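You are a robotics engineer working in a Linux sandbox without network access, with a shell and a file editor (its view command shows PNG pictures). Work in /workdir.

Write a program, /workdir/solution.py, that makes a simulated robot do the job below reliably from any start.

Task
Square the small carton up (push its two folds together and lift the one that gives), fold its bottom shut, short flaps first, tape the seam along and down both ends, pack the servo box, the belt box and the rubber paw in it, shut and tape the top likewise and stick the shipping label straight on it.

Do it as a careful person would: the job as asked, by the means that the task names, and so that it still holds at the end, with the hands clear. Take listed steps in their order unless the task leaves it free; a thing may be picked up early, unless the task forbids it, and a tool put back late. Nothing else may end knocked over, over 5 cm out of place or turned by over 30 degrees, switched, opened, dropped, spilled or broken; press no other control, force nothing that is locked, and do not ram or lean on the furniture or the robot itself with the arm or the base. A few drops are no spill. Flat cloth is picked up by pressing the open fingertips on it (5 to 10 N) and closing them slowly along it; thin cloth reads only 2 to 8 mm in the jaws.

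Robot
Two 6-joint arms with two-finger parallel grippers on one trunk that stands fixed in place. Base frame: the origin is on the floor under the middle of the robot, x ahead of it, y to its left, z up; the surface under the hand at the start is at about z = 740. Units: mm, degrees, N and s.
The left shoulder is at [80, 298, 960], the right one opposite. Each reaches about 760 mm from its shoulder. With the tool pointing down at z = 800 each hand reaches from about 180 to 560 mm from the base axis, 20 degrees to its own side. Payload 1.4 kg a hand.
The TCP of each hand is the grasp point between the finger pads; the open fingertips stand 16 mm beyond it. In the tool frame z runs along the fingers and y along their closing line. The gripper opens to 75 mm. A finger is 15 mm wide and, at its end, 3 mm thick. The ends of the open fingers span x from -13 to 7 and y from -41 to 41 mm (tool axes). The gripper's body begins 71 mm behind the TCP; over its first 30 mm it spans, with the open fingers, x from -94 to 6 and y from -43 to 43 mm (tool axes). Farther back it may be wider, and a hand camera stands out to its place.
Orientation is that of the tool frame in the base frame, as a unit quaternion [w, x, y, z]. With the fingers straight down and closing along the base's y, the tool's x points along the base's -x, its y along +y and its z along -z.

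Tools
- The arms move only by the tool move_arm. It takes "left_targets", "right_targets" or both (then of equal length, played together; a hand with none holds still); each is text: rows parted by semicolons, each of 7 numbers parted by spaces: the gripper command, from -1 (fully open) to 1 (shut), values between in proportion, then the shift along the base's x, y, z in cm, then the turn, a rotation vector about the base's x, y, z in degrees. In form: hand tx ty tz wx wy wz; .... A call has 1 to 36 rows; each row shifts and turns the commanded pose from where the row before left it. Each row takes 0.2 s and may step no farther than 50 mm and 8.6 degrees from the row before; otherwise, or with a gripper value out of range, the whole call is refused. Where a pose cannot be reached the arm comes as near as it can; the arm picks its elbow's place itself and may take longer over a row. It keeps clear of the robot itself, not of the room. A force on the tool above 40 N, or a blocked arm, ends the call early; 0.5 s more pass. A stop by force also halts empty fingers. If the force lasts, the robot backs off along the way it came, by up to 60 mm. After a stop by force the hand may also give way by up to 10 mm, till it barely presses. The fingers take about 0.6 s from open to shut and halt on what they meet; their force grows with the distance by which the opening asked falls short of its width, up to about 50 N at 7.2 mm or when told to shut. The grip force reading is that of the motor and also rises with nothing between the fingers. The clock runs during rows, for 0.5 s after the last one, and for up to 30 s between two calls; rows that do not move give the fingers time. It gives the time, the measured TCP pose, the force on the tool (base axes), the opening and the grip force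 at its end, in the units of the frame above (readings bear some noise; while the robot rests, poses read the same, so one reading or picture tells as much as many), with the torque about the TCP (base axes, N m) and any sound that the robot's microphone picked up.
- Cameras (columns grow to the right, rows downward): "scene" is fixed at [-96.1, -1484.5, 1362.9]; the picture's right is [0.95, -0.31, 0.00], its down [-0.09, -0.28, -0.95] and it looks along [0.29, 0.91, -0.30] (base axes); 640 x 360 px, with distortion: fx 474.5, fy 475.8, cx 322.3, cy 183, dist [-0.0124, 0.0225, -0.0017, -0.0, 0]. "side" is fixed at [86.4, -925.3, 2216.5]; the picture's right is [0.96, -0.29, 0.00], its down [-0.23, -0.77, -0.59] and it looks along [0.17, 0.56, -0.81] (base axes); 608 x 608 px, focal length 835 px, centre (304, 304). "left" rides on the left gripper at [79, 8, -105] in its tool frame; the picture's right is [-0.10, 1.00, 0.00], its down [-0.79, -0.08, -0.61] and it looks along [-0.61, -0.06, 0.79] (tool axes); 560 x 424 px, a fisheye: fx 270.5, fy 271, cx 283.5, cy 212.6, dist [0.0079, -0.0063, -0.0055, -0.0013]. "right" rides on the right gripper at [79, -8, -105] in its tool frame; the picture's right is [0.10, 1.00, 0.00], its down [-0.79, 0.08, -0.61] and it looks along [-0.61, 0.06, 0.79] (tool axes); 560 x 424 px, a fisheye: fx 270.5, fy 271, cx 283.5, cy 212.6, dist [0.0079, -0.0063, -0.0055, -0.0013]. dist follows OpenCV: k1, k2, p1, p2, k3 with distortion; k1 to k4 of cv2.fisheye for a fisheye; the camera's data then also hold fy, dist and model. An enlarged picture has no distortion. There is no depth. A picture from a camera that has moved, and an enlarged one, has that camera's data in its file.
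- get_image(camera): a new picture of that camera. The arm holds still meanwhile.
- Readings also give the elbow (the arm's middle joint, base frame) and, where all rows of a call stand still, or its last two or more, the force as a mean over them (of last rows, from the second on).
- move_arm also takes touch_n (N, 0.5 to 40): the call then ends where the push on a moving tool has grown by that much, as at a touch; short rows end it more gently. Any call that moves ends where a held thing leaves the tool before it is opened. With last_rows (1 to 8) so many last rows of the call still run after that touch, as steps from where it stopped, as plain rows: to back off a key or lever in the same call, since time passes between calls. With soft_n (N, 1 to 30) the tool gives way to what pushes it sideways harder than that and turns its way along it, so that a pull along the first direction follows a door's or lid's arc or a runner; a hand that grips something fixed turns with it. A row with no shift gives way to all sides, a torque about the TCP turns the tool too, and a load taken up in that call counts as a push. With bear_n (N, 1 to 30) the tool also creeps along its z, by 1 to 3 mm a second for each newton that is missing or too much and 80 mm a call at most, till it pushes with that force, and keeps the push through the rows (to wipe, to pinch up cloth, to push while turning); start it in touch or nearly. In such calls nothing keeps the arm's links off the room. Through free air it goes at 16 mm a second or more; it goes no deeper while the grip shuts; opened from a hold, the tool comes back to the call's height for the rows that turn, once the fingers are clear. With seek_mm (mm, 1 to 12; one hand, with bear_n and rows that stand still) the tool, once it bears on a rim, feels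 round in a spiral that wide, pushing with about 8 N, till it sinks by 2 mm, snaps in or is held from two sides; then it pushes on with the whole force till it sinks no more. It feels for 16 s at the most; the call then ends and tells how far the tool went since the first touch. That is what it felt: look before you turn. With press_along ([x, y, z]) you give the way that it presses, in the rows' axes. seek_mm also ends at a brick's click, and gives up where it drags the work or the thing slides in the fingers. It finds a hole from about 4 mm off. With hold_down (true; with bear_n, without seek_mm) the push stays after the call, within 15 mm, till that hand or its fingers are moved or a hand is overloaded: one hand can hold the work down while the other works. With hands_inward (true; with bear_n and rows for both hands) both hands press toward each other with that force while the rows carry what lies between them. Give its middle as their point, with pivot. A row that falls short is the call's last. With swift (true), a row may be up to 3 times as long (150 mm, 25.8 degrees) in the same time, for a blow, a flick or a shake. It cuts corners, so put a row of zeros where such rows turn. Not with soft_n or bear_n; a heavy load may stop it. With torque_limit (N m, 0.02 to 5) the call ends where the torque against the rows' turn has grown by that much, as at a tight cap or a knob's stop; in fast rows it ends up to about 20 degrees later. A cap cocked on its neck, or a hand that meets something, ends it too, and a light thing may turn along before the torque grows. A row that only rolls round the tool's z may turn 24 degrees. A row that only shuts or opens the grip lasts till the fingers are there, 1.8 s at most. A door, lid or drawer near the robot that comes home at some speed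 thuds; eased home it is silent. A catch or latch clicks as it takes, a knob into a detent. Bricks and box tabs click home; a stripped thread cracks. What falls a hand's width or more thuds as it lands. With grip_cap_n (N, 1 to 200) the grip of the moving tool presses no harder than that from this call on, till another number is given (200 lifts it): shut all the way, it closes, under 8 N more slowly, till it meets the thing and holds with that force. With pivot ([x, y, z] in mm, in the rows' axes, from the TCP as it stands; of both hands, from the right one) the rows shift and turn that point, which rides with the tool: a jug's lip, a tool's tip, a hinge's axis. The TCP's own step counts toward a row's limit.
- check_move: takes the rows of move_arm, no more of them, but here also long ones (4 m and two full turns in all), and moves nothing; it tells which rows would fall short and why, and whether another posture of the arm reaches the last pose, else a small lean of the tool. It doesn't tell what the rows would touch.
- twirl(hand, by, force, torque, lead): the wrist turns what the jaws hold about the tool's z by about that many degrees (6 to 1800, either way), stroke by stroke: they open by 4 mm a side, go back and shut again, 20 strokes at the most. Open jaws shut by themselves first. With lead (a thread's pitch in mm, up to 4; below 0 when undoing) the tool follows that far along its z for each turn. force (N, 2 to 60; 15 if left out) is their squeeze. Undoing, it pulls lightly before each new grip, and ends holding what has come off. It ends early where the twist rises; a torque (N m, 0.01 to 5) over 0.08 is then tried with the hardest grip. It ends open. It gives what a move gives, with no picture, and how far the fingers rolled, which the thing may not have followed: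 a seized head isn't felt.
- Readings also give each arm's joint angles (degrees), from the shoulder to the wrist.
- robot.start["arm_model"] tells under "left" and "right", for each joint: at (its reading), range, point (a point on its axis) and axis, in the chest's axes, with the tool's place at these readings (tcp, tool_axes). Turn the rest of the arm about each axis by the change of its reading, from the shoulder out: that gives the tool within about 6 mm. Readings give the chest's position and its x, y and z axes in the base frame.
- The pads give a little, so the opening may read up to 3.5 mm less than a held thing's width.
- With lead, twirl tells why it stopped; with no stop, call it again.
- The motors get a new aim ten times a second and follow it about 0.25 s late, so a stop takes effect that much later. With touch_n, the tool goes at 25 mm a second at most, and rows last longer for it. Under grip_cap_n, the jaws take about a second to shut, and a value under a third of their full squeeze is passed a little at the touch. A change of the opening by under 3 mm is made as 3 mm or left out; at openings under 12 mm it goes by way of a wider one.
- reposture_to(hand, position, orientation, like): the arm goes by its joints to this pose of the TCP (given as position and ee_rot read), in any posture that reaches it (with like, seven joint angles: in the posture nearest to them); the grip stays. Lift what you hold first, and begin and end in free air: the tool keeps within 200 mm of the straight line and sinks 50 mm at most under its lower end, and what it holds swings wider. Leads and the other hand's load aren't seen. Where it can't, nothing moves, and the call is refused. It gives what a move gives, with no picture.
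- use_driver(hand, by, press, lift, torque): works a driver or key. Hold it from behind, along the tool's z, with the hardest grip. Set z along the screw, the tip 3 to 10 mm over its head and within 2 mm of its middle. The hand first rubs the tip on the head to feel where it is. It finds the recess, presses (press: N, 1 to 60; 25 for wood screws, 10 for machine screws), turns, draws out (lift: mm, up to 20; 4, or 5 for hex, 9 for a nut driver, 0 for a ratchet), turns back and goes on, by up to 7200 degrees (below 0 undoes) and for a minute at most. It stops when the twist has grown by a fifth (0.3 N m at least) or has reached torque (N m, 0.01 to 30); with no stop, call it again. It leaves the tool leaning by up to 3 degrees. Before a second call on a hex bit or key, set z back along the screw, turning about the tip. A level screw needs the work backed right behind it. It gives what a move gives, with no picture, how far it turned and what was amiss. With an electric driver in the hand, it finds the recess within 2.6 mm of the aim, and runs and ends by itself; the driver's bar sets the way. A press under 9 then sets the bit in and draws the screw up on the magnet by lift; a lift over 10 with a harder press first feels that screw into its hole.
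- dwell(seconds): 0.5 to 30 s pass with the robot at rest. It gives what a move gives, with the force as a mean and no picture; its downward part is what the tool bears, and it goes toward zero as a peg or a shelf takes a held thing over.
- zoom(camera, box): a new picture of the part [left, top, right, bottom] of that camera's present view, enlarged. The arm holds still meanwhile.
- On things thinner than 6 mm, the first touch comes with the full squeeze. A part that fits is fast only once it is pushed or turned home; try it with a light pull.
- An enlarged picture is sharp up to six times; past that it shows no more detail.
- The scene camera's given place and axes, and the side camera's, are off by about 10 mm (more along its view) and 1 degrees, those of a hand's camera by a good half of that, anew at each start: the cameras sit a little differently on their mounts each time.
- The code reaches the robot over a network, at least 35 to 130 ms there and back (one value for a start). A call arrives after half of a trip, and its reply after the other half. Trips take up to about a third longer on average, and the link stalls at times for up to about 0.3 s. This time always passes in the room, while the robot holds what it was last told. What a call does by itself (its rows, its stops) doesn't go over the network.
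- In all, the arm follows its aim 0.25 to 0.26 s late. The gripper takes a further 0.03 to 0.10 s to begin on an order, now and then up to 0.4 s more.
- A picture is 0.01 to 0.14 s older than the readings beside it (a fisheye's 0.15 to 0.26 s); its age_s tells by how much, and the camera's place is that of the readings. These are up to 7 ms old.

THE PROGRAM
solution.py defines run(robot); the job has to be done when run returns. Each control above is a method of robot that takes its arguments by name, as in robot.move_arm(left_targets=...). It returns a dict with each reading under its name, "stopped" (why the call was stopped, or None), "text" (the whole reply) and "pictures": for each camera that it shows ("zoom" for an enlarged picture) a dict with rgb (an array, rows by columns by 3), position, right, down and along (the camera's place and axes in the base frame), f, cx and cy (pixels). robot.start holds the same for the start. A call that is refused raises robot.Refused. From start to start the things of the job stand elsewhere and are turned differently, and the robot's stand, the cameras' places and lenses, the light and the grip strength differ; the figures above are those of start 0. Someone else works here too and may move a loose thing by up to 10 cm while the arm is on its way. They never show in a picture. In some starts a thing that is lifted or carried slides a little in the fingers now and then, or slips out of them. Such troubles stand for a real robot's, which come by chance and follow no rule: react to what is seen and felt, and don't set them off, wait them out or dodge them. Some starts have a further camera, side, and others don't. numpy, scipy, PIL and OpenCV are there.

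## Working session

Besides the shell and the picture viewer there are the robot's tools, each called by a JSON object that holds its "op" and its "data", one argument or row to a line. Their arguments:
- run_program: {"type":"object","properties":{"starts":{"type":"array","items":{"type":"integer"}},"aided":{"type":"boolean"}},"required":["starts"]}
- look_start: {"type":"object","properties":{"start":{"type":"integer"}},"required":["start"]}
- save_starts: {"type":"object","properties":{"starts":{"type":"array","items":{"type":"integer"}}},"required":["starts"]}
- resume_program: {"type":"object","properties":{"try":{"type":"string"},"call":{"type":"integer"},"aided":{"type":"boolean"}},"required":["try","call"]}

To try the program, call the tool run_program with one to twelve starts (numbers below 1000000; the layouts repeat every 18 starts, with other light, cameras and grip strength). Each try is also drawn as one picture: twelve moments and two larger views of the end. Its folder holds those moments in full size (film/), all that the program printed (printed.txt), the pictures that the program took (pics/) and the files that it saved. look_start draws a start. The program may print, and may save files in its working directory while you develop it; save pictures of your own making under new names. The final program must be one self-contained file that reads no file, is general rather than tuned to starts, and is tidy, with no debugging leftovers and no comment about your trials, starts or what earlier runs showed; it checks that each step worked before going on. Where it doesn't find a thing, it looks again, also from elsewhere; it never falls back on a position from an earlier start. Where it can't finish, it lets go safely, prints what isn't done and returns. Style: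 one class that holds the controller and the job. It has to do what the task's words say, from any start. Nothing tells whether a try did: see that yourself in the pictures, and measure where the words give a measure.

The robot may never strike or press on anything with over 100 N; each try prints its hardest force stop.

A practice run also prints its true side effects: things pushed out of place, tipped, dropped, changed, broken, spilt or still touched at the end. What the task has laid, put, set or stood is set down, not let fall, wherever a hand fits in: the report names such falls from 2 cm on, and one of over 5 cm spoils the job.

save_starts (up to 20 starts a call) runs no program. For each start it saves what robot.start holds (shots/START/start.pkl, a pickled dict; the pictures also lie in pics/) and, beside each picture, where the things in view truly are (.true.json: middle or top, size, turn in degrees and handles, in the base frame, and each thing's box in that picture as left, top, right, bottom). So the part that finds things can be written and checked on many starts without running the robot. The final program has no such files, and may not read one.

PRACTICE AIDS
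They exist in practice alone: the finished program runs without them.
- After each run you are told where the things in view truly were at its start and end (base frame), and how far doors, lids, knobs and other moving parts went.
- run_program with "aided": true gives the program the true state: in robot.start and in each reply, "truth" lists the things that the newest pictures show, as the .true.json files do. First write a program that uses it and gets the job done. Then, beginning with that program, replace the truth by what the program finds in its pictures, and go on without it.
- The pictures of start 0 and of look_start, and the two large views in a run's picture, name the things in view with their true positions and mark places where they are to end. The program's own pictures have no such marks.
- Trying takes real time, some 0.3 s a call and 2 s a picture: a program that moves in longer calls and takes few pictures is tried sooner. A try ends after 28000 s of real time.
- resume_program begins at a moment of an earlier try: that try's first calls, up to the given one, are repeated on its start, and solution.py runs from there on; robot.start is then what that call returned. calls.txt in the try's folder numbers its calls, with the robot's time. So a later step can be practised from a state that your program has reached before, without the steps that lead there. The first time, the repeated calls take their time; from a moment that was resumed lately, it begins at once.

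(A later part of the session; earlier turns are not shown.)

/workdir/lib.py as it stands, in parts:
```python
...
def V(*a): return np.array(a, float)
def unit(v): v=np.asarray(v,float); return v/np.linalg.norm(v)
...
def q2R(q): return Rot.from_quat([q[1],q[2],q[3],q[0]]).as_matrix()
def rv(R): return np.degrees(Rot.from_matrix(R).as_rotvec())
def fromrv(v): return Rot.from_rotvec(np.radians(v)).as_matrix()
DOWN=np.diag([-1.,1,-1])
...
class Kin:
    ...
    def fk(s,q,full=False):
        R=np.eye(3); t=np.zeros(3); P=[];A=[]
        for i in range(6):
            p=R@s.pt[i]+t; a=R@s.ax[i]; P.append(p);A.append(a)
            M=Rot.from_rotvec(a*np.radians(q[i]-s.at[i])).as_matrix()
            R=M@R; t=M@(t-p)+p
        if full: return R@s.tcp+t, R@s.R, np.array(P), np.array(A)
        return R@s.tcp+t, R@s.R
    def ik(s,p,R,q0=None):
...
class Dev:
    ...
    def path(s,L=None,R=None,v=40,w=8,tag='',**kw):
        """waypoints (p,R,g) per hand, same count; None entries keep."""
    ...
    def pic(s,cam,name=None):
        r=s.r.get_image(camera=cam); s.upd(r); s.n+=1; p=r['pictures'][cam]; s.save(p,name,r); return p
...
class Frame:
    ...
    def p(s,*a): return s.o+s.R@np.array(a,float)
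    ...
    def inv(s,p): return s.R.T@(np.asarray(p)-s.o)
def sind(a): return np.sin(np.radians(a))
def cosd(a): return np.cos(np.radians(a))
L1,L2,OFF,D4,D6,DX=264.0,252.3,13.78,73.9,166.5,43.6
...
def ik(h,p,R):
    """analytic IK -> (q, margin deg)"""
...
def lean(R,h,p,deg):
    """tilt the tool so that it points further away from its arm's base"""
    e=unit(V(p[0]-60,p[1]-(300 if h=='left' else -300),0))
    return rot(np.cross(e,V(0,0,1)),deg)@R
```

View /workdir/v/a.png

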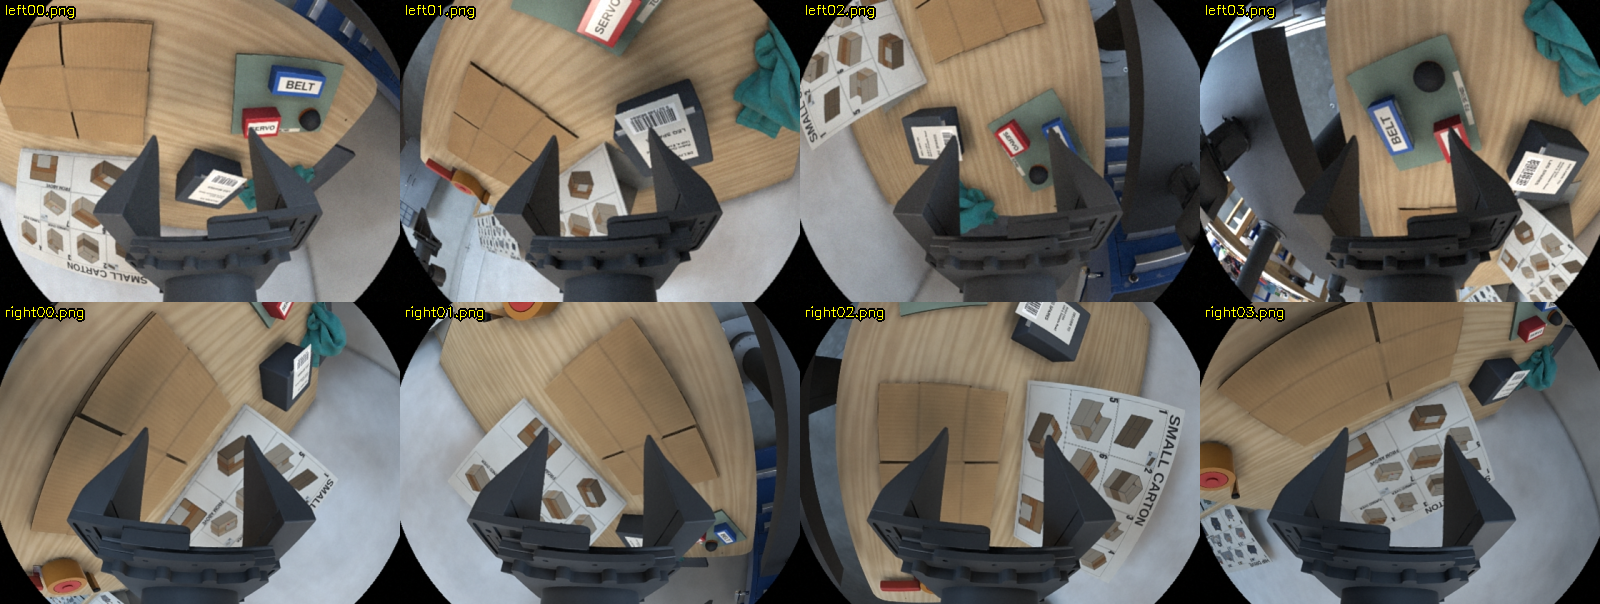

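```bash
cd /workdir; cat >> lib.py <<'EOF'
class Cam:
    def __init__(s,pic):
        s.p=np.array(pic['position'],float); u,_,v=np.linalg.svd(np.column_stack([pic['right'],pic['down'],pic['along']])); s.R=u@v
        s.f=np.array([pic['f'],pic.get('fy',pic['f'])],float); s.c=np.array([pic['cx'],pic['cy']],float)
        s.model=pic.get('model'); s.k=np.array(pic.get('dist',[0]*5),float); s.rgb=pic.get('rgb')
    def pix(s,X):
        X=np.atleast_2d(X)
        if s.model=='fisheye':
            r=np.hypot(X[:,0],X[:,1])+1e-9; t=np.arctan2(r,X[:,2]); t2=t*t; k=s.k
            u=X[:,:2]*(t*(1+t2*(k[0]+t2*(k[1]+t2*(k[2]+t2*k[3]))))/r)[:,None]
        else:
            u=X[:,:2]/X[:,2:]
            if s.model=='radial':
                x,y=u.T; r2=x*x+y*y; k=s.k; g=1+r2*(k[0]+r2*(k[1]+r2*k[4]))
                u=np.column_stack([x*g+2*k[2]*x*y+k[3]*(r2+2*x*x),y*g+k[2]*(r2+2*y*y)+2*k[3]*x*y])
        return u*s.f+s.c
    def proj(s,P): return s.pix((np.atleast_2d(P)-s.p)@s.R)
    def bearing(s,uv):
        u=(np.atleast_2d(uv)-s.c)/s.f
        if s.model=='fisheye':
            rd=np.hypot(*u.T)+1e-9; t=rd.copy(); k=s.k
            for _ in range(8): t2=t*t; t=rd/(1+t2*(k[0]+t2*(k[1]+t2*(k[2]+t2*k[3]))))
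            return np.column_stack([u*(np.sin(t)/rd)[:,None],np.cos(t)])
        if s.model=='radial': u=cv2.undistortPoints(u.reshape(-1,1,2),np.eye(3),s.k).reshape(-1,2)
        X=np.column_stack([u,np.ones(len(u))]); return X/np.linalg.norm(X,axis=1)[:,None]
    def ray(s,uv): return s.bearing(uv)@s.R.T
    def onz(s,uv,z):
        d=s.ray(uv); return s.p+d*((z-s.p[2])/d[:,2])[:,None]
    def ortho(s,o,ex,ey,nx,ny):
        i,j=np.meshgrid(np.arange(nx),np.arange(ny)); P=np.asarray(o)+i.reshape(-1,1)*np.asarray(ex)+j.reshape(-1,1)*np.asarray(ey)
        uv=s.proj(P).astype(np.float32).reshape(ny,nx,2); return cv2.remap(s.rgb,uv[...,0],uv[...,1],cv2.INTER_CUBIC)
EOF
cat > sfm.py <<'EOF'
from lib import *
import glob,sys
from scipy.optimize import least_squares
from scipy.sparse import lil_matrix
def load(run):
    D=[pickle.load(open(f,'rb')) for f in sorted(glob.glob(run+'/right??.pkl')+glob.glob(run+'/left??.pkl'))]
    H=['left' if 'left' in f.split('/')[-1] else 'right' for f in sorted(glob.glob(run+'/right??.pkl')+glob.glob(run+'/left??.pkl'))]
    return D,H
def tracks(D,H):
    cams=[Cam(d['pic']) for d in D]; M={}
    for h in set(H):
        S=np.array([c.rgb for c,k in zip(cams,H) if k==h]).astype(float).mean(3); m=(np.percentile(S,90,axis=0)>105).astype(np.uint8)
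        M[h]=cv2.erode(m,np.ones((9,9),np.uint8)); cv2.imwrite(f'v/mask_{h}.png',m*255)
    sift=cv2.SIFT_create(2500,contrastThreshold=0.012); F=[]
    for c,h in zip(cams,H):
        k,de=sift.detectAndCompute(cv2.cvtColor(c.rgb,cv2.COLOR_RGB2GRAY),M[h]); uv=np.array([p.pt for p in k])-0.25
        F.append((uv,np.sqrt(de/de.sum(1,keepdims=True)),c.bearing(uv)))
    par={}
    def find(a):
        while par.setdefault(a,a)!=a: a=par[a]
        return a
    bf=cv2.BFMatcher()
    for i in range(len(D)):
        for j in range(i):
            m=[a for a,b in bf.knnMatch(F[i][1],F[j][1],k=2) if a.distance<0.75*b.distance]
            if len(m)<12: continue
            a=np.array([x.queryIdx for x in m]); b=np.array([x.trainIdx for x in m])
            u,v=F[i][2][a],F[j][2][b]; t=unit(cams[i].p-cams[j].p)
            ok=(np.abs(np.einsum('ij,ij->i',np.cross(u@cams[i].R.T,v@cams[j].R.T),t[None]))<0.15)&(u[:,2]>0.3)&(v[:,2]>0.3)
            a,b,u,v=a[ok],b[ok],u[ok],v[ok]
            if len(a)<12: continue
            E,inl=cv2.findEssentialMat(u[:,:2]/u[:,2:],v[:,:2]/v[:,2:],np.eye(3),cv2.RANSAC,0.999,1.0/270)
            if E is None or inl.sum()<12: continue
            for x,y in zip(a[inl.ravel()>0],b[inl.ravel()>0]): par[find((i,x))]=find((j,y))
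    T={}
    for a in list(par): T.setdefault(find(a),[]).append(a)
    T=[[(i,F[i][0][k]) for i,k in t] for t in T.values() if len(t)>=3 and len({i for i,k in t})==len(t)]
    return cams,T
def tri(cams,t):
    A=np.zeros((3,3)); b=np.zeros(3)
    for i,uv in t:
        d=cams[i].ray(uv)[0]; Q=np.eye(3)-np.outer(d,d); A+=Q; b+=Q@cams[i].p
    return np.linalg.solve(A+1e-9*np.eye(3),b)
def ba(cams,T,scale,iters=15,pw=1.0):
    n=len(cams); X=np.array([tri(cams,t) for t in T])
    ok=[k for k,t in enumerate(T) if all(((X[k]-cams[i].p)@cams[i].ray(uv)[0])>0.9*np.linalg.norm(X[k]-cams[i].p) for i,uv in t) and np.linalg.norm(X[k]-V(400,0,750))<3000]
    T=[T[k] for k in ok]; X=X[ok]
    ci=np.array([i for t in T for i,uv in t]); pi=np.array([k for k,t in enumerate(T) for _ in t]); UV=np.array([uv for t in T for i,uv in t]); c0=cams[0]
    for it in range(iters):
        R=np.array([c.R for c in cams]); p=np.array([c.p for c in cams])
        Y=np.einsum('ni,nij->nj',X[pi]-p[ci],R[ci]); r=c0.pix(Y)-UV
        Jy=np.stack([(c0.pix(Y+e*1e-3)-r-UV)/1e-3 for e in np.eye(3)],2)
        JX=np.einsum('nak,njk->naj',Jy,R[ci]); dv=X[pi]-p[ci]
        Jc=np.concatenate([-JX,np.cross(JX,dv[:,None,:])],2)
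        w=1/(1+(r**2).sum(1)/scale**2)
        U=np.zeros((n,6,6)); np.add.at(U,ci,np.einsum('n,nai,naj->nij',w,Jc,Jc)); gc=np.zeros((n,6)); np.add.at(gc,ci,np.einsum('n,nai,na->ni',w,Jc,r))
        Vv=np.zeros((len(X),3,3)); np.add.at(Vv,pi,np.einsum('n,nai,naj->nij',w,JX,JX)); gx=np.zeros((len(X),3)); np.add.at(gx,pi,np.einsum('n,nai,na->ni',w,JX,r))
        Vi=np.linalg.inv(Vv*(1+1e-3*np.eye(3))+1e-6*np.eye(3)); W=np.zeros((n,6,len(X),3)); W[ci,:,pi,:]=np.einsum('n,nai,naj->nij',w,Jc,JX)
        WV=np.einsum('aikj,kjl->aikl',W,Vi).reshape(n*6,-1); W=W.reshape(n*6,-1)
        S=-WV@W.T; g=gc.ravel()-WV@gx.ravel(); pr=np.r_[[1/30**2]*3,[1/0.2**2]*3]*pw
        for i,c in enumerate(cams):
            S[6*i:6*i+6,6*i:6*i+6]+=U[i]+np.diag(pr); g[6*i:6*i+6]+=pr*np.r_[c.p-c.p0,np.radians(rv(c.R@c.R0.T))]
        dc=-np.linalg.solve(S,g); dx=-np.einsum('kij,kj->ki',Vi,gx+(W.T@dc).reshape(-1,3)); X=X+dx
        for i,c in enumerate(cams): c.p=c.p+dc[6*i:6*i+3]; c.R=Rot.from_rotvec(dc[6*i+3:6*i+6]).as_matrix()@c.R
    e=np.hypot(*r.T); print('ba',scale,len(T),len(e),np.percentile(e,[50,80,95]).round(2))
    return T,X,e,ci,pi
if __name__=='__main__':
    run=sys.argv[1]; D,H=load(run); cams,T=tracks(D,H)
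    for c in cams: c.p0,c.R0=c.p.copy(),c.R.copy()
    for sc in (10,3,1,0.7): T2,X,e,ci,pi=ba(cams,T,sc)
    pickle.dump((cams,T2,X,e,ci,pi),open(run+'/ba.pk','wb'))
    for i,c in enumerate(cams): print(H[i],int(((ci==i)&(e<1)).sum()),c.p-c.p0,rv(c.R@c.R0.T),rv(c.R0.T@c.R),np.array(D[i]['read'][H[i]+'_joint angles'])[[0,1,3,4,5,6]].round())
EOF
time python3 sfm.py runs/008_start0
```

```text
ba 10 1749 9145 [0.5 1.  2.4]
ba 3 1749 9145 [0.4 0.9 2.2]
ba 1 1749 9145 [0.3 0.8 2.6]
ba 0.7 1749 9145 [0.3 0.8 2.7]
left 250 [-3.4 -6.5  1.6] [ 1.9 -0.3 -0.6] [-0.9  0.7  1.7] [ 34.  13. 102.  59.  96.  60.]
left 153 [-6.7 -4.7  3.4] [ 1.9  0.3 -0.3] [1.5 0.7 1.1] [ 10.  30.  86.  54.  75. -20.]
left 164 [-3.7 -7.8 -4.7] [ 1.5  0.2 -0.3] [-1.3  0.2  0.8] [ 16.  -9. 114.  59.  79. 100.]
left 100 [  4.3 -10.7   3.1] [ 1.   0.2 -1.3] [ 1.1 -0.9  0.8] [  5.   9. 113.  65.  89. -80.]
left 145 [-7.  -2.2  6.1] [ 2.2 -0.5  0.2] [1.4 0.8 1.5] [ 33.  30.  84.  43. 100. -19.]
left 210 [-6.2 -1.6 -5.1] [ 2.2 -0.7  0.3] [-2.1  0.2  1. ] [37. 35. 60. 56. 84. 98.]
left 181 [-1.2 -2.1 -3.1] [ 2.1 -1.4  0.1] [-2.3  0.2  1.1] [49. 18. 97. 42. 84. 93.]
left 143 [-3.7 -8.   6.2] [ 1.9  0.  -0.8] [1.  0.5 1.7] [ 25.  25.  89.  63. 100. -10.]
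left 290 [-3.9 -0.7 -0.5] [ 2.2 -0.9  0.2] [-0.4  1.3  2. ] [42. 14. 96. 48. 95. 36.]
left 163 [-8.8 -2.  -0.8] [ 1.8 -0.8  1.4] [1.7 0.8 1.6] [ 43. -20. 143.   8. 112. -29.]
left 257 [-5.6 -4.4 -4.4] [ 2.1 -0.9 -0.4] [-1.9  0.1  1.4] [38. 12. 83. 68. 90. 89.]
left 110 [-9.4 -7.5 -1.1] [1.5 0.8 0.6] [1.6 0.7 0.4] [ -0.  -3. 124.  33.  73. -32.]
left 128 [-8.3 -7.   1.8] [ 1.9 -0.3  0.9] [1.8 0.5 0.9] [ 28. -19. 133.  33. 110. -43.]
left 228 [-6.5 -8.2 -7.8] [1.6 0.5 0.7] [-1.6  0.5  0.7] [ 17.  -6. 112.  38.  88. 100.]
left 311 [-6.1 -5.  -2.9] [ 2.  -0.2 -0.1] [-1.7  0.3  1. ] [29. 24. 74. 66. 88. 92.]
left 293 [-3.7  0.1 -3.9] [ 2.2 -1.1  0.4] [-1.1  1.3  1.9] [46. 10. 87. 58. 96. 50.]
left 170 [-7.2 -3.6  1.9] [ 2.3 -0.4 -0.2] [-0.5  1.3  1.9] [30. 47. 56. 62. 84. 43.]
left 195 [-5.6 -4.6  3.9] [ 2.  -0.3  0. ] [1.1 0.8 1.5] [ 29.   7. 115.  36.  94.  -9.]
left 211 [-6.3 -1.2  1.4] [ 2.1 -0.2 -0.3] [0.9 1.1 1.6] [20. 33. 63. 70. 71.  2.]
left 218 [-5.4 -8.2 -1.5] [1.8 0.  0.5] [-1.8  0.1  0.6] [ 29.  23. 110.  12.  87. 113.]
left 213 [-5.1 -1.3 -1. ] [ 2.3 -0.8  0.6] [-1.   1.3  1.8] [41. 26. 94. 28. 92. 53.]
left 172 [-4.4  0.7  5.4] [ 2.3 -1.1  0.4] [1.2 1.3 1.9] [40. 34. 84. 37. 87. -8.]
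right 158 [ 5.5 -0.5  5. ] [-1.4  0.2 -0.6] [-0.7 -1.  -0.9] [ 30.  -2. 141.   2.  80.  73.]
right 107 [0.8 8.5 3.4] [-0.9 -0.1 -0.7] [ 0.9 -0.7 -0.1] [ 25.  -7. 115.  56. 106. -30.]
right 178 [ 6.1 -0.  -3.9] [-2.   0.  -1.1] [-2.2 -0.7  0.1] [ 31.  22.  84.  50.  80. 110.]
right 195 [4.1 4.  6.6] [-0.9  0.2 -0.4] [ 0.  -0.7 -0.7] [ 16. -20. 143.  16.  79.  32.]
right 218 [5.3 6.8 1.9] [-1.5 -0.1 -0.9] [-0.4 -1.6 -0.6] [ 26.  -2. 100.  63.  75.  38.]
right 119 [-2.4 -0.1  0.9] [-2.   0.1 -0.8] [ 2.  -0.5  0.5] [ 56.  36.  56.  80.  90. -25.]
right 142 [ 2.5 12.2  5.5] [-1.  -0.3 -0.4] [ 0.3 -1.  -0.4] [ 15.  11. 104.  57. 106.  -8.]
right 131 [-3.9  3.6  8.5] [-1.5  0.6 -0.9] [ 1.6 -0.   0.8] [ 19.  20. 102.  46.  84. -65.]
right 189 [ 6.6  2.4 -0.6] [-1.5 -0.3 -0.9] [-1.7 -0.3  0.2] [18.  1. 97. 62. 88. 99.]
right 162 [ 7.2 -4.  -1.4] [-1.8 -0.1 -0.9] [-1.5 -1.3 -0.6] [ 50.  21. 102.  31.  89.  93.]
right 175 [-2.1  6.5  6.5] [-1.7  0.4 -0.5] [ 1.5 -1.   0.1] [ 25.  29.  76.  70.  74. -26.]
right 157 [0.4 2.3 0.6] [-1.3 -0.2 -0.6] [ 0.4 -1.2 -0.8] [ 44.  35.  79.  51. 109.  23.]
right 116 [0.4 9.1 7.6] [-1.   0.5 -0.6] [1.2 0.2 0.5] [  7. -15. 120.  57.  91. -74.]
right 140 [7.9 0.8 1.2] [-1.8 -0.5 -0.9] [-1.9 -0.8  0. ] [ 24.  12. 109.  50.  89.  85.]
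right 180 [2.6 6.1 7. ] [-1.5  0.4 -0.6] [ 0.7 -1.4 -0.5] [ 20.   0. 114.  45.  70.  11.]
right 138 [-4.1  2.1  1. ] [-1.5  0.2 -0.8] [ 1.4 -1.  -0.2] [40. 67. 20. 78. 96. -7.]
right 149 [0.9 3.3 7.4] [-1.1  0.7 -0.3] [ 0.9 -0.8 -0.4] [ 18.  -1. 128.  16.  66.  10.]
right 123 [ 9.1 -2.5 -1.8] [-2.2 -0.5 -1. ] [-2.3 -0.6  0.4] [ 38.  13. 110.  46.  85. 113.]
right 42 [-3.5 11.1 10.8] [-1.   0.8 -0.6] [1.3 0.4 0.5] [  2.  23. 108.  25.  91. -71.]
right 191 [0.6 0.6 1.2] [-1.3  0.1 -0.5] [ 0.2 -1.  -1. ] [43. 20. 96. 30. 97. 42.]
right 210 [ 3.8  3.5 -5. ] [-2.  -0.5 -0.6] [-1.9 -1.  -0.5] [39. 39. 48. 81. 89. 89.]
right 173 [1.3 9.  0.6] [-1.7 -0.3 -0.6] [-0.2 -1.7 -0.6] [29. 39. 58. 80. 89. 30.]
real	0m41.976s
user	1m6.786s
sys	0m0.646s
```

```bash
cd /workdir; cat > fitk.py <<'EOF'
from sfm import *
run=sys.argv[1]; D,H=load(run); cams,T,X,e,ci,pi=pickle.load(open(run+'/ba.pk','rb'))
st=pickle.load(open('shots/%d/start.pkl'%int(run.split('start')[1]),'rb')); K={h:Kin(st['arm_model'][h]) for h in ('left','right')}
obs=[]; prev={}
for i,(c,d,h) in enumerate(zip(cams,D,H)):
    r=d['read']; q=np.array(r[h+'_joint angles'])[[0,1,3,4,5,6]]; p=np.array(r[h+'_position']); R=q2R(r[h+'_ee_rot'])
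    _,_,P,A=K[h].fk(q,True)
    ms=[(1.0,(P[1]+P[2])/2,1),(1.0,(P[2]+P[3])/2,2),(0.4,P[3],3),(0.35,P[4],4),(0.8,p+R@V(-44,0,-100),5)]
    tau=np.array([sum(m*9.81e-3*np.cross(x-P[j],V(0,0,-1))@A[j] for m,x,k in ms if k>=j) for j in range(6)])
    dq=np.sign(q-prev.get(h,q)); prev[h]=q
    obs.append((h,c,P,A,tau,dq,p,R,((ci==i)&(e<1)).sum()))
def feats(mode,o):
    h,c,P,A,tau,dq,p,R,n=o
    F=[np.eye(6)[j] for j in range(6)]
    if 'g' in mode: F+=[np.eye(6)[j]*tau[j] for j in (1,2,3,4)]
    if 'b' in mode: F+=[np.eye(6)[j]*dq[j] for j in (0,5)]
    if 'B' in mode: F+=[np.eye(6)[j]*dq[j] for j in (1,2,3,4)]
    if 's' in mode: F+=[np.eye(6)[j]*np.tanh(tau[j]/0.05) for j in (3,4)]
    return np.array(F).T
for mode in ('','g','gb','gbB','gs','gsb'):
    nf=feats(mode,obs[0]).shape[1]; n=nf+6; Aa=[];b=[]
    for o in obs:
        h,c,P,A,tau,dq,p,R,m=o; k=0 if h=='left' else n
        J=np.zeros((6,2*n+7)); Jq=np.vstack([np.cross(A,c.p0-P).T*np.pi/180,A.T])
        J[:,k:k+nf]=Jq@feats(mode,o); J[:3,k+nf:k+nf+3]=R; J[3:,k+nf+3:k+n]=R
        x=c.p0-V(400,0,740); J[:3,-7:-4]=np.eye(3); J[:3,-4:-1]=np.cross(np.eye(3),x).T*np.pi/180; J[3:,-4:-1]=np.eye(3); J[:3,-1]=x/100
        W=np.r_[[1]*3,[5]*3]*min(1,m/150); Aa.append(J*W[:,None]); b.append(np.r_[c.p-c.p0,rv(c.R@c.R0.T)]*W)
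    Aa=np.vstack(Aa); b=np.concatenate(b); pr=np.r_[np.tile(np.r_[[0.3]*nf,[0.15]*3,[1]*3],2),[0.01]*7]
    x=np.linalg.solve(Aa.T@Aa+np.diag(pr**2),Aa.T@b); r=(Aa@x-b).reshape(-1,6)
    np.set_printoptions(precision=2)
    print(mode,'rms',r.std(0)/np.r_[[1]*3,[5]*3]); print(' L',x[:nf],x[nf:n]); print(' R',x[n:n+nf],x[n+nf:2*n]); print(' gauge',x[-7:])
print(np.array([o[4] for o in obs])[:6])
EOF
python3 fitk.py runs/008_start0
```

```text
 rms [0.79 0.62 0.64 0.13 0.13 0.1 ]
 L [ 0.71  0.98 -0.15  1.3   2.55 -0.68] [  4.93   0.39 -10.66  -0.25   0.08   0.07]
 R [0.26 0.61 0.33 0.14 0.24 1.52] [ 0.65  3.76 -3.75 -0.38 -0.22  0.  ]
 gauge [ 6.28 -9.92  9.27 -1.41 -0.95  0.52 -2.72]
g rms [0.71 0.58 0.6  0.08 0.1  0.11]
 L [ 0.76  0.49 -1.47  1.27  2.55 -0.72  0.04  0.25  0.25  1.07] [ 4.96  0.24 -9.66 -0.23  0.1   0.06]
 R [ 0.27  0.03  0.66 -0.01  0.25  1.61  0.04 -0.03  0.48  1.15] [ 0.75  3.76 -2.65 -0.41 -0.21 -0.  ]
 gauge [ 6.91 -9.7   9.7  -1.42 -0.97  0.6  -2.73]
gb rms [0.55 0.51 0.59 0.08 0.09 0.07]
 L [ 0.74  0.61 -1.47  1.2   2.5  -0.72  0.03  0.25  0.21  1.23 -0.07 -0.06] [ 4.87  0.38 -9.68 -0.24  0.1   0.05]
 R [ 0.33  0.19  0.45 -0.01  0.28  1.63  0.04 -0.01  0.41  1.37 -0.12 -0.03] [ 0.57  3.66 -2.86 -0.4  -0.21  0.  ]
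 gauge [ 6.71 -9.71  9.59 -1.38 -0.97  0.58 -2.6 ]
gbB rms [0.53 0.52 0.58 0.07 0.09 0.07]
 L [ 0.75  0.6  -1.78  1.34  2.51 -0.73  0.04  0.29  0.12  0.85 -0.07 -0.06  0.    0.04 -0.02 -0.07] [ 4.89  0.37 -9.63 -0.23  0.1   0.05]
 R [ 0.3   0.16  0.59  0.03  0.26  1.61  0.04 -0.04  0.4   0.97 -0.12 -0.02 -0.04 -0.02 -0.04 -0.05] [ 0.59  3.7  -2.88 -0.4  -0.22  0.02]
 gauge [ 6.74 -9.61  9.49 -1.39 -0.99  0.6  -2.61]
gs rms [0.71 0.59 0.59 0.08 0.09 0.11]
 L [ 0.76  0.52 -1.23  1.11  2.55 -0.72  0.04  0.21  0.2  -0.4   0.17  0.17] [ 4.96  0.22 -9.72 -0.24  0.11  0.05]
 R [ 0.27  0.03  0.66 -0.01  0.24  1.61  0.04 -0.03  0.48  0.82 -0.    0.05] [ 0.75  3.75 -2.66 -0.41 -0.21 -0.  ]
 gauge [ 6.93 -9.69  9.73 -1.42 -0.97  0.6  -2.73]
gsb rms [0.55 0.51 0.58 0.08 0.09 0.07]
 L [ 0.74  0.64 -1.22  1.04  2.5  -0.73  0.03  0.21  0.16 -0.3  -0.07 -0.06  0.17  0.18] [ 4.87  0.36 -9.74 -0.25  0.1   0.04]
 R [ 0.33  0.21  0.44 -0.01  0.26  1.62  0.04 -0.01  0.4   0.76 -0.12 -0.03 -0.    0.09] [ 0.57  3.65 -2.88 -0.39 -0.2   0.  ]
 gauge [ 6.73 -9.7   9.63 -1.38 -0.98  0.57 -2.59]
[[ 0.    7.08  5.25  0.28 -0.06  0.  ]
 [ 0.    9.27  5.34  0.37  0.14 -0.  ]
 [ 0.    4.31  5.58  0.51  0.1  -0.  ]
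 [ 0.    6.05  4.8  -0.03  0.01  0.  ]
 [ 0.    9.58  5.62  0.64 -0.08 -0.  ]
 [ 0.   10.28  5.78  0.77  0.05  0.  ]]
```

```bash
cd /workdir
cat >> lib.py <<'EOF'
def fk(h,q):
    sg=1 if h=='right' else -1; Z=V(0,0,1)
    er=V(cosd(sg*q[0]),sind(sg*q[0]),0); et=V(-er[1],er[0],0); arm=lambda a: sind(a)*er+cosd(a)*Z
    P0=V(60,-300*sg,960); P1=P0+20*er; P2=P1+L1*arm(q[1]); P3=P2+L2*arm(q[1]+q[2]-OFF); u=arm(q[1]+q[2]+q[3]); P4=P3+D4*u
    a5=np.cross(u,et); s5=sg*(90-q[4]); z=cosd(s5)*u+sind(s5)*et; x=-a5*cosd(sg*q[5])-np.cross(z,a5)*sind(sg*q[5])
    return P4+D6*z+DX*x,np.column_stack([x,np.cross(z,x),z]),np.array([P0,P1,P2,P3,P4,P4]),np.array([sg*Z,et,et,et,-sg*a5,sg*z])
EOF
python3 - <<'EOF'
import sys; sys.path.insert(0,'/workdir')
import lib
from lib import *
from scipy.optimize import least_squares
rng=np.random.default_rng(0); S=[]
for s in range(18):
    st=pickle.load(open(f'/workdir/shots/{s}/start.pkl','rb'))
    for h in ('left','right'):
        k=Kin(st['arm_model'][h])
        for i in range(3):
            q=rng.uniform([-30,0,40,-40,40,-100],[60,70,120,80,140,100]); S.append((h,q,k.fk(q,True)))
def f(x):
    lib.L1,lib.L2,lib.OFF,lib.D4,lib.D6,lib.DX=x
    return np.concatenate([fk(h,q)[0]-t[0] for h,q,t in S])
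r=least_squares(f,[L1,L2,OFF,D4,D6,DX]); print(r.x.round(2).tolist(),r.fun.std())
h,q,t=S[0]; print(fk(h,q)[3]-t[3]); h,q,t=S[4]; print(fk(h,q)[3]-t[3], np.abs([rv(fk(h,q)[1]@t[1].T) for h,q,t in S]).max())
EOF
```

```text
[264.01, 252.25, 13.76, 74.01, 166.27, 44.01] 0.055972102534305554
[[-0. -0.  0.]
 [ 0. -0.  0.]
 [ 0. -0.  0.]
 [ 0. -0.  0.]
 [ 0.  0.  0.]
 [-0.  0.  0.]]
[[ 0.  0.  0.]
 [-0. -0.  0.]
 [-0. -0. -0.]
 [-0. -0.  0.]
 [ 0.  0.  0.]
 [-0. -0.  0.]] 0.013597359080713075
```

```bash
cd /workdir; sed -i 's/^L1,L2,OFF,D4,D6,DX=.*/L1,L2,OFF,D4,D6,DX=264.0,252.25,13.76,74.0,166.3,44.0/' lib.py; cat > cal.py <<'EOF'
SAG=np.array([0,0.04,0.12,0.35,1.0,0])
def sag(h,q):
    p,R,P,A=fk(h,q)
    ms=[(1.0,(P[1]+P[2])/2,1),(1.0,(P[2]+P[3])/2,2),(0.4,P[3],3),(0.35,P[4],4),(0.8,p+R@V(-44,0,-100),5)]
    return SAG*np.array([sum(m*9.81e-3*np.cross(x-P[j],V(0,0,-1))@A[j] for m,x,k in ms if k>=j) for j in range(6)])
class Calib:
    def __init__(s): s.x={h:np.zeros(12) for h in ('left','right')}
    def true(s,h,p,R):
        q=ik(h,p,R)[0]; a,B=fk(h,q)[:2]; c,D=fk(h,q+s.x[h][:6]+sag(h,q))[:2]
        return c+(p-a),D@B.T@R
    def read(s,h,p,R):
        a,B=p,R
        for _ in range(2):
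            c,D=s.true(h,a,B); a=a+(p-c); B=R@D.T@B
        return a,B
    def campose(s,h,p,R,cp,cR):
        P,Q=s.true(h,p,R); x=s.x[h]
        return P+Q@(R.T@(cp-p)+x[6:9]),Q@fromrv(x[9:])@R.T@cR
    def cam(s,h,pic,read):
        c=Cam(pic); c.h=h; c.raw=(np.array(read[h+'_position'],float),q2R(read[h+'_ee_rot']),c.p,c.R); c.p,c.R=s.campose(h,*c.raw); return c
    def tracks(s,cams):
        sift=cv2.SIFT_create(2000,contrastThreshold=0.012); F=[]
        for c in cams:
            k,de=sift.detectAndCompute(cv2.cvtColor(c.rgb,cv2.COLOR_RGB2GRAY),None); uv=np.array([p.pt for p in k])-0.25
            b=c.bearing(uv); ok=b[:,2]>0.45
            F.append((uv[ok],np.sqrt(de/de.sum(1,keepdims=True))[ok],b[ok]))
        par={}
        def find(a):
            while par.setdefault(a,a)!=a: a=par[a]
            return a
        for i in range(len(cams)):
            for j in range(i):
                U,W=F[i][2]@cams[i].R.T,F[j][2]@cams[j].R.T; t=unit(cams[i].p-cams[j].p)
                S=F[i][1]@F[j][1].T; S[np.abs(np.cross(t,U)@W.T)>0.15]=0
                b=S.argmax(1); a=np.arange(len(b)); best=S[a,b]; mutual=S.argmax(0)[b]==a; S[a,b]=0
                ok=mutual&(1-best<0.6*(1-S.max(1)))&(np.linalg.norm(F[i][0]-F[j][0][b],axis=1)>3)
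                a,b=a[ok],b[ok]
                if len(a)<12: continue
                u,v=F[i][2][a],F[j][2][b]
                E,inl=cv2.findEssentialMat(u[:,:2]/u[:,2:],v[:,:2]/v[:,2:],np.eye(3),cv2.RANSAC,0.999,1.0/270)
                if E is None or inl.sum()<12: continue
                for x,y in zip(a[inl.ravel()>0],b[inl.ravel()>0]): par[find((i,x))]=find((j,y))
        T={}
        for a in list(par): T.setdefault(find(a),[]).append(a)
        return [[(i,F[i][0][k]) for i,k in t] for t in T.values() if len({i for i,k in t})==len(t)]
    def solve(s,cams,T=None,table=True):
        T=T or s.tracks(cams); n=len(cams); hs=('left','right')
        ci=np.array([i for t in T for i,_ in t]); pi=np.array([k for k,t in enumerate(T) for _ in t]); UV=np.array([uv for t in T for _,uv in t])
        B=np.zeros((len(UV),3))
        for i,c in enumerate(cams): B[ci==i]=c.bearing(UV[ci==i])
        prior=1/np.r_[[1.5]*6,[4,4,6],[0.35]*3]**2; slack=1/np.r_[[0.6]*3,[np.radians(0.09)]*3]**2; m=len(T); noise=0.4
        for it,scale in enumerate([15]*3+[6]*3+[2.5]*3+[1.0]*9):
            R=np.array([c.R for c in cams]); p=np.array([c.p for c in cams])
            if it%3==0 and it<12:
                d=np.einsum('nij,nj->ni',R[ci],B); Q=np.eye(3)-d[:,:,None]*d[:,None,:]
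                A=np.zeros((m,3,3)); b=np.zeros((m,3)); np.add.at(A,pi,Q); np.add.at(b,pi,np.einsum('nij,nj->ni',Q,p[ci]))
                X=np.linalg.solve(A+1e-9*np.eye(3),b[...,None])[...,0]
                dist=np.linalg.norm(X[pi]-p[ci],axis=1); good=np.ones(m,bool)
                good[pi[(((X[pi]-p[ci])*d).sum(1)<0.95*dist)|(dist<120)|(dist>4000)]]=False
            dv=X[pi]-p[ci]; Y=np.einsum('ni,nij->nj',dv,R[ci]); r=cams[0].pix(Y)-cams[0].pix(B)
            Jy=np.stack([(cams[0].pix(Y+e*1e-3)-cams[0].pix(Y))/1e-3 for e in np.eye(3)],2)
            JX=np.einsum('nak,njk->naj',Jy,R[ci]); Jc=np.concatenate([-JX,np.cross(JX,dv[:,None,:])],2)
            w=good[pi]/(1+(r**2).sum(1)/scale**2)/max(noise,scale/3)**2
            U=np.zeros((n,6,6)); gc=np.zeros((n,6)); H=np.zeros((m,3,3)); gx=np.zeros((m,3))
            np.add.at(U,ci,np.einsum('n,nai,naj->nij',w,Jc,Jc)); np.add.at(gc,ci,np.einsum('n,nai,na->ni',w,Jc,r))
            np.add.at(H,pi,np.einsum('n,nai,naj->nij',w,JX,JX)); np.add.at(gx,pi,np.einsum('n,nai,na->ni',w,JX,r))
            H=H*(1+1e-4*np.eye(3))+1e-7*np.eye(3)
            if table and it>=12:
                if it==12:
                    sure=good&(np.linalg.inv(H)[:,2,2]<1.5**2); lv=np.arange(728,752,0.25)
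                    near=np.exp(-0.5*((X[sure,2][:,None]-lv)/1.5)**2).sum(0); level=lv[near.argmax()]; flat=sure&(np.abs(X[:,2]-level)<3); s.level=level,flat.sum()
                H[flat,2,2]+=0.25; gx[flat,2]+=0.25*(X[flat,2]-740)
            Hi=np.linalg.inv(H); W=np.zeros((n,6,m,3)); W[ci,:,pi,:]=np.einsum('n,nai,naj->nij',w,Jc,JX)
            WH=np.einsum('aikj,kjl->aikl',W,Hi).reshape(6*n,-1); W=W.reshape(6*n,-1)
            S=np.zeros((6*n+24,6*n+24)); g=np.zeros(6*n+24); S[:6*n,:6*n]=-WH@W.T; g[:6*n]=gc.ravel()-WH@gx.ravel()
            for i,c in enumerate(cams):
                S[6*i:6*i+6,6*i:6*i+6]+=U[i]; mp,mR=s.campose(c.h,*c.raw); _,Rt,P,A=fk(c.h,ik(c.h,*c.raw[:2])[0]); k=6*n+12*hs.index(c.h)
                J=np.zeros((6,6*n+24)); J[:,6*i:6*i+6]=np.eye(6)
                J[:,k:k+6]=-np.radians(np.vstack([np.cross(A,mp-P).T,A.T])); J[:3,k+6:k+9]=-Rt; J[3:,k+9:k+12]=-np.radians(Rt)
                S+=J.T@(slack[:,None]*J); g+=J.T@(slack*np.r_[c.p-mp,np.radians(rv(c.R@mR.T))])
            S[6*n:,6*n:]+=np.diag(np.tile(prior,2)); g[6*n:]+=np.tile(prior,2)*np.r_[s.x['left'],s.x['right']]
            dc=-np.linalg.solve(S,g); X=X-np.einsum('kij,kj->ki',Hi,gx+(W.T@dc[:6*n]).reshape(-1,3))
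            for i,c in enumerate(cams): c.p=c.p+dc[6*i:6*i+3]; c.R=Rot.from_rotvec(dc[6*i+3:6*i+6]).as_matrix()@c.R
            for k,h in enumerate(hs): s.x[h]=s.x[h]+dc[6*n+12*k:6*n+12*k+12]
        e=np.hypot(*r.T); s.X=X; s.sure=good&(Hi[:,2,2]<2); s.cov=np.linalg.inv(S)[6*n:,6*n:]
        s.count=np.bincount(ci[(e<1)&good[pi]],minlength=n)
        return T
EOF
cat > t.py <<'EOF'
from sfm import *
exec(open('cal.py').read())
np.set_printoptions(precision=2)
D,H=load('runs/008_start0')
def go(idx,table):
    K=Calib(); cams=[K.cam(H[i],D[i]['pic'],D[i]['read']) for i in idx]; t=time.time(); K.solve(cams,table=table)
    print(len(idx),table,'t',round(time.time()-t,1),K.count.mean().round(),K.count.min(),getattr(K,'level',None)); print('  L',K.x['left']); print('  R',K.x['right'])
    for h,p in (('left',V(450,60,760)),('right',V(450,-160,760))):
        R=lean(DOWN,h,p,20); print('   ',h,K.true(h,p,R)[0]-p,end='')
    print()
    return K,cams
K,c=go(range(44),False); print(np.histogram(K.X[K.sure,2],np.arange(728,760,2))[0])
K,c=go(range(44),True); pickle.dump((K.x,[(a.p,a.R) for a in c]),open('cal0.pk','wb')); print({h:K.x[h].round(2).tolist() for h in K.x})
for k in (0,7,14):
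    for tb in (False,True): go(list(range(k,k+8))+list(range(22+k,30+k)),tb)
EOF
python3 t.py
```

```text
44 False t 87.5 308.0 102 None
  L [  0.6    0.4   -0.55   1.08   2.52  -0.78   5.76   0.16 -10.29  -0.3    0.07   0.1 ]
  R [ 0.35  0.13 -0.36  0.22  0.24  1.66  0.87  3.86 -2.97 -0.42 -0.23 -0.  ]
    left [-5.67  6.73 -7.9 ]    right [-4.86  1.59 -4.17]
[38 58 72 88 87 51 40 55 51 40 25 17 11 13  7]
44 True t 88.3 308.0 102 (np.float64(735.75), np.int64(265))
  L [  0.63   0.27  -1.04   1.58   2.58  -0.78   5.71  -0.04 -11.12  -0.31   0.05   0.11]
  R [ 0.38 -0.01 -0.73  0.62  0.3   1.67  0.71  4.   -4.23 -0.41 -0.24  0.  ]
    left [-4.29  5.84 -5.27]    right [-3.43  2.11 -2.04]
{'left': [0.63, 0.27, -1.04, 1.58, 2.58, -0.78, 5.71, -0.04, -11.12, -0.31, 0.05, 0.11], 'right': [0.38, -0.01, -0.73, 0.62, 0.3, 1.67, 0.71, 4.0, -4.23, -0.41, -0.24, 0.0]}
16 False t 13.9 256.0 144 None
  L [ 0.49  0.74 -1.34  1.47  2.39 -0.99  5.53  0.23 -9.77 -0.32  0.14  0.05]
  R [ 0.04  0.41 -0.46 -0.02  0.23  1.43  2.05  3.99 -4.75 -0.34 -0.22 -0.01]
    left [-3.31  6.1  -7.46]    right [-3.42 -0.43 -5.55]
16 True t 13.8 256.0 144 (np.float64(735.0), np.int64(77))
  L [  0.47   0.49  -1.93   2.24   2.46  -0.99   5.58  -0.14 -10.23  -0.33   0.12   0.06]
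  R [ 0.12  0.45 -1.09  0.46  0.27  1.44  2.12  4.25 -6.73 -0.34 -0.22  0.01]
    left [-1.58  5.58 -3.52]    right [-1.28  0.78 -3.63]
16 False t 11.6 286.0 179 None
  L [  0.58   0.29   0.     0.64   2.59  -0.7    5.54   0.29 -10.6   -0.27   0.06   0.05]
  R [ 0.41  0.09 -0.51  0.41  0.18  1.57 -0.03  3.55 -0.5  -0.41 -0.19  0.02]
    left [-6.86  7.67 -9.11]    right [-4.66  2.27 -3.44]
16 True t 11.6 286.0 179 (np.float64(732.5), np.int64(85))
  L [  0.61   0.22  -1.15   1.72   2.65  -0.79   6.05  -0.05 -11.92  -0.27   0.03   0.06]
  R [ 0.41 -0.25 -1.14  1.21  0.23  1.64  0.06  3.68 -2.2  -0.4  -0.23  0.02]
    left [-3.81  6.01 -4.53]    right [-2.39  2.91  0.85]
16 False t 10.0 298.0 70 None
  L [ 0.69  0.07 -0.45  1.25  2.53 -0.78  5.33  0.28 -7.27 -0.3   0.07  0.05]
  R [ 0.38  0.06 -0.26  0.21  0.3   1.61  0.93  3.93 -1.91 -0.44 -0.21  0.04]
    left [-6.25  6.21 -5.99]    right [-5.3   1.52 -4.12]
16 True t 10.0 298.0 70 (np.float64(735.75), np.int64(55))
  L [ 0.74  0.01 -0.73  1.55  2.66 -0.74  5.25  0.04 -9.3  -0.31  0.07  0.05]
  R [ 0.44 -0.12 -0.51  0.53  0.27  1.65  0.68  4.08 -2.87 -0.45 -0.23  0.03]
    left [-5.54  5.8  -4.63]    right [-4.43  2.35 -2.1 ]
```

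```bash
cd /workdir; cat > t.py <<'EOF'
from sfm import *
D,H=load('runs/008_start0'); x,poses=pickle.load(open('cal0.pk','rb'))
cams=[Cam(d['pic']) for d in D]
for c,(p,R) in zip(cams,poses): c.p,c.R=p,R
masks={h:cv2.imread(f'v/mask_{h}.png',0) for h in ('left','right')}
out=[]
for z in (740,752):
    S=[]
    for c,h in zip(cams,H):
        o=c.ortho((200,-560,z),(0,1,0),(1,0,0),1000,480).astype(float); rgb=c.rgb; c.rgb=masks[h]; m=c.ortho((200,-560,z),(0,1,0),(1,0,0),1000,480)>200; c.rgb=rgb
        j,i=np.meshgrid(np.arange(1000),np.arange(480)); dist=np.sqrt((200+i-c.p[0])**2+(j-560-c.p[1])**2+(z-c.p[2])**2)
        S.append((o,m*(c.p[2]-z)**2/dist**6))
    im=sum(o*w[...,None] for o,w in S)/(sum(w for o,w in S)[...,None]+1e-30); im=np.ascontiguousarray(im[...,::-1].astype(np.uint8))
    if z==752:
        C=Frame((419.2,-71.3,740),-84.1)
        for xx in (-110,40,260):
            for yy in (-124,-48,48,124):
                p=C.p(xx,yy,0); cv2.circle(im,(int((p[1]+560)*16),int((p[0]-200)*16)),32,(0,0,255),1,cv2.LINE_AA,4)
    out.append(im)
cv2.imwrite('v/a.png',cv2.resize(np.vstack(out),None,fx=1.4,fy=1.4,interpolation=cv2.INTER_CUBIC))
EOF
python3 t.py
```

```text
(no output)
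```

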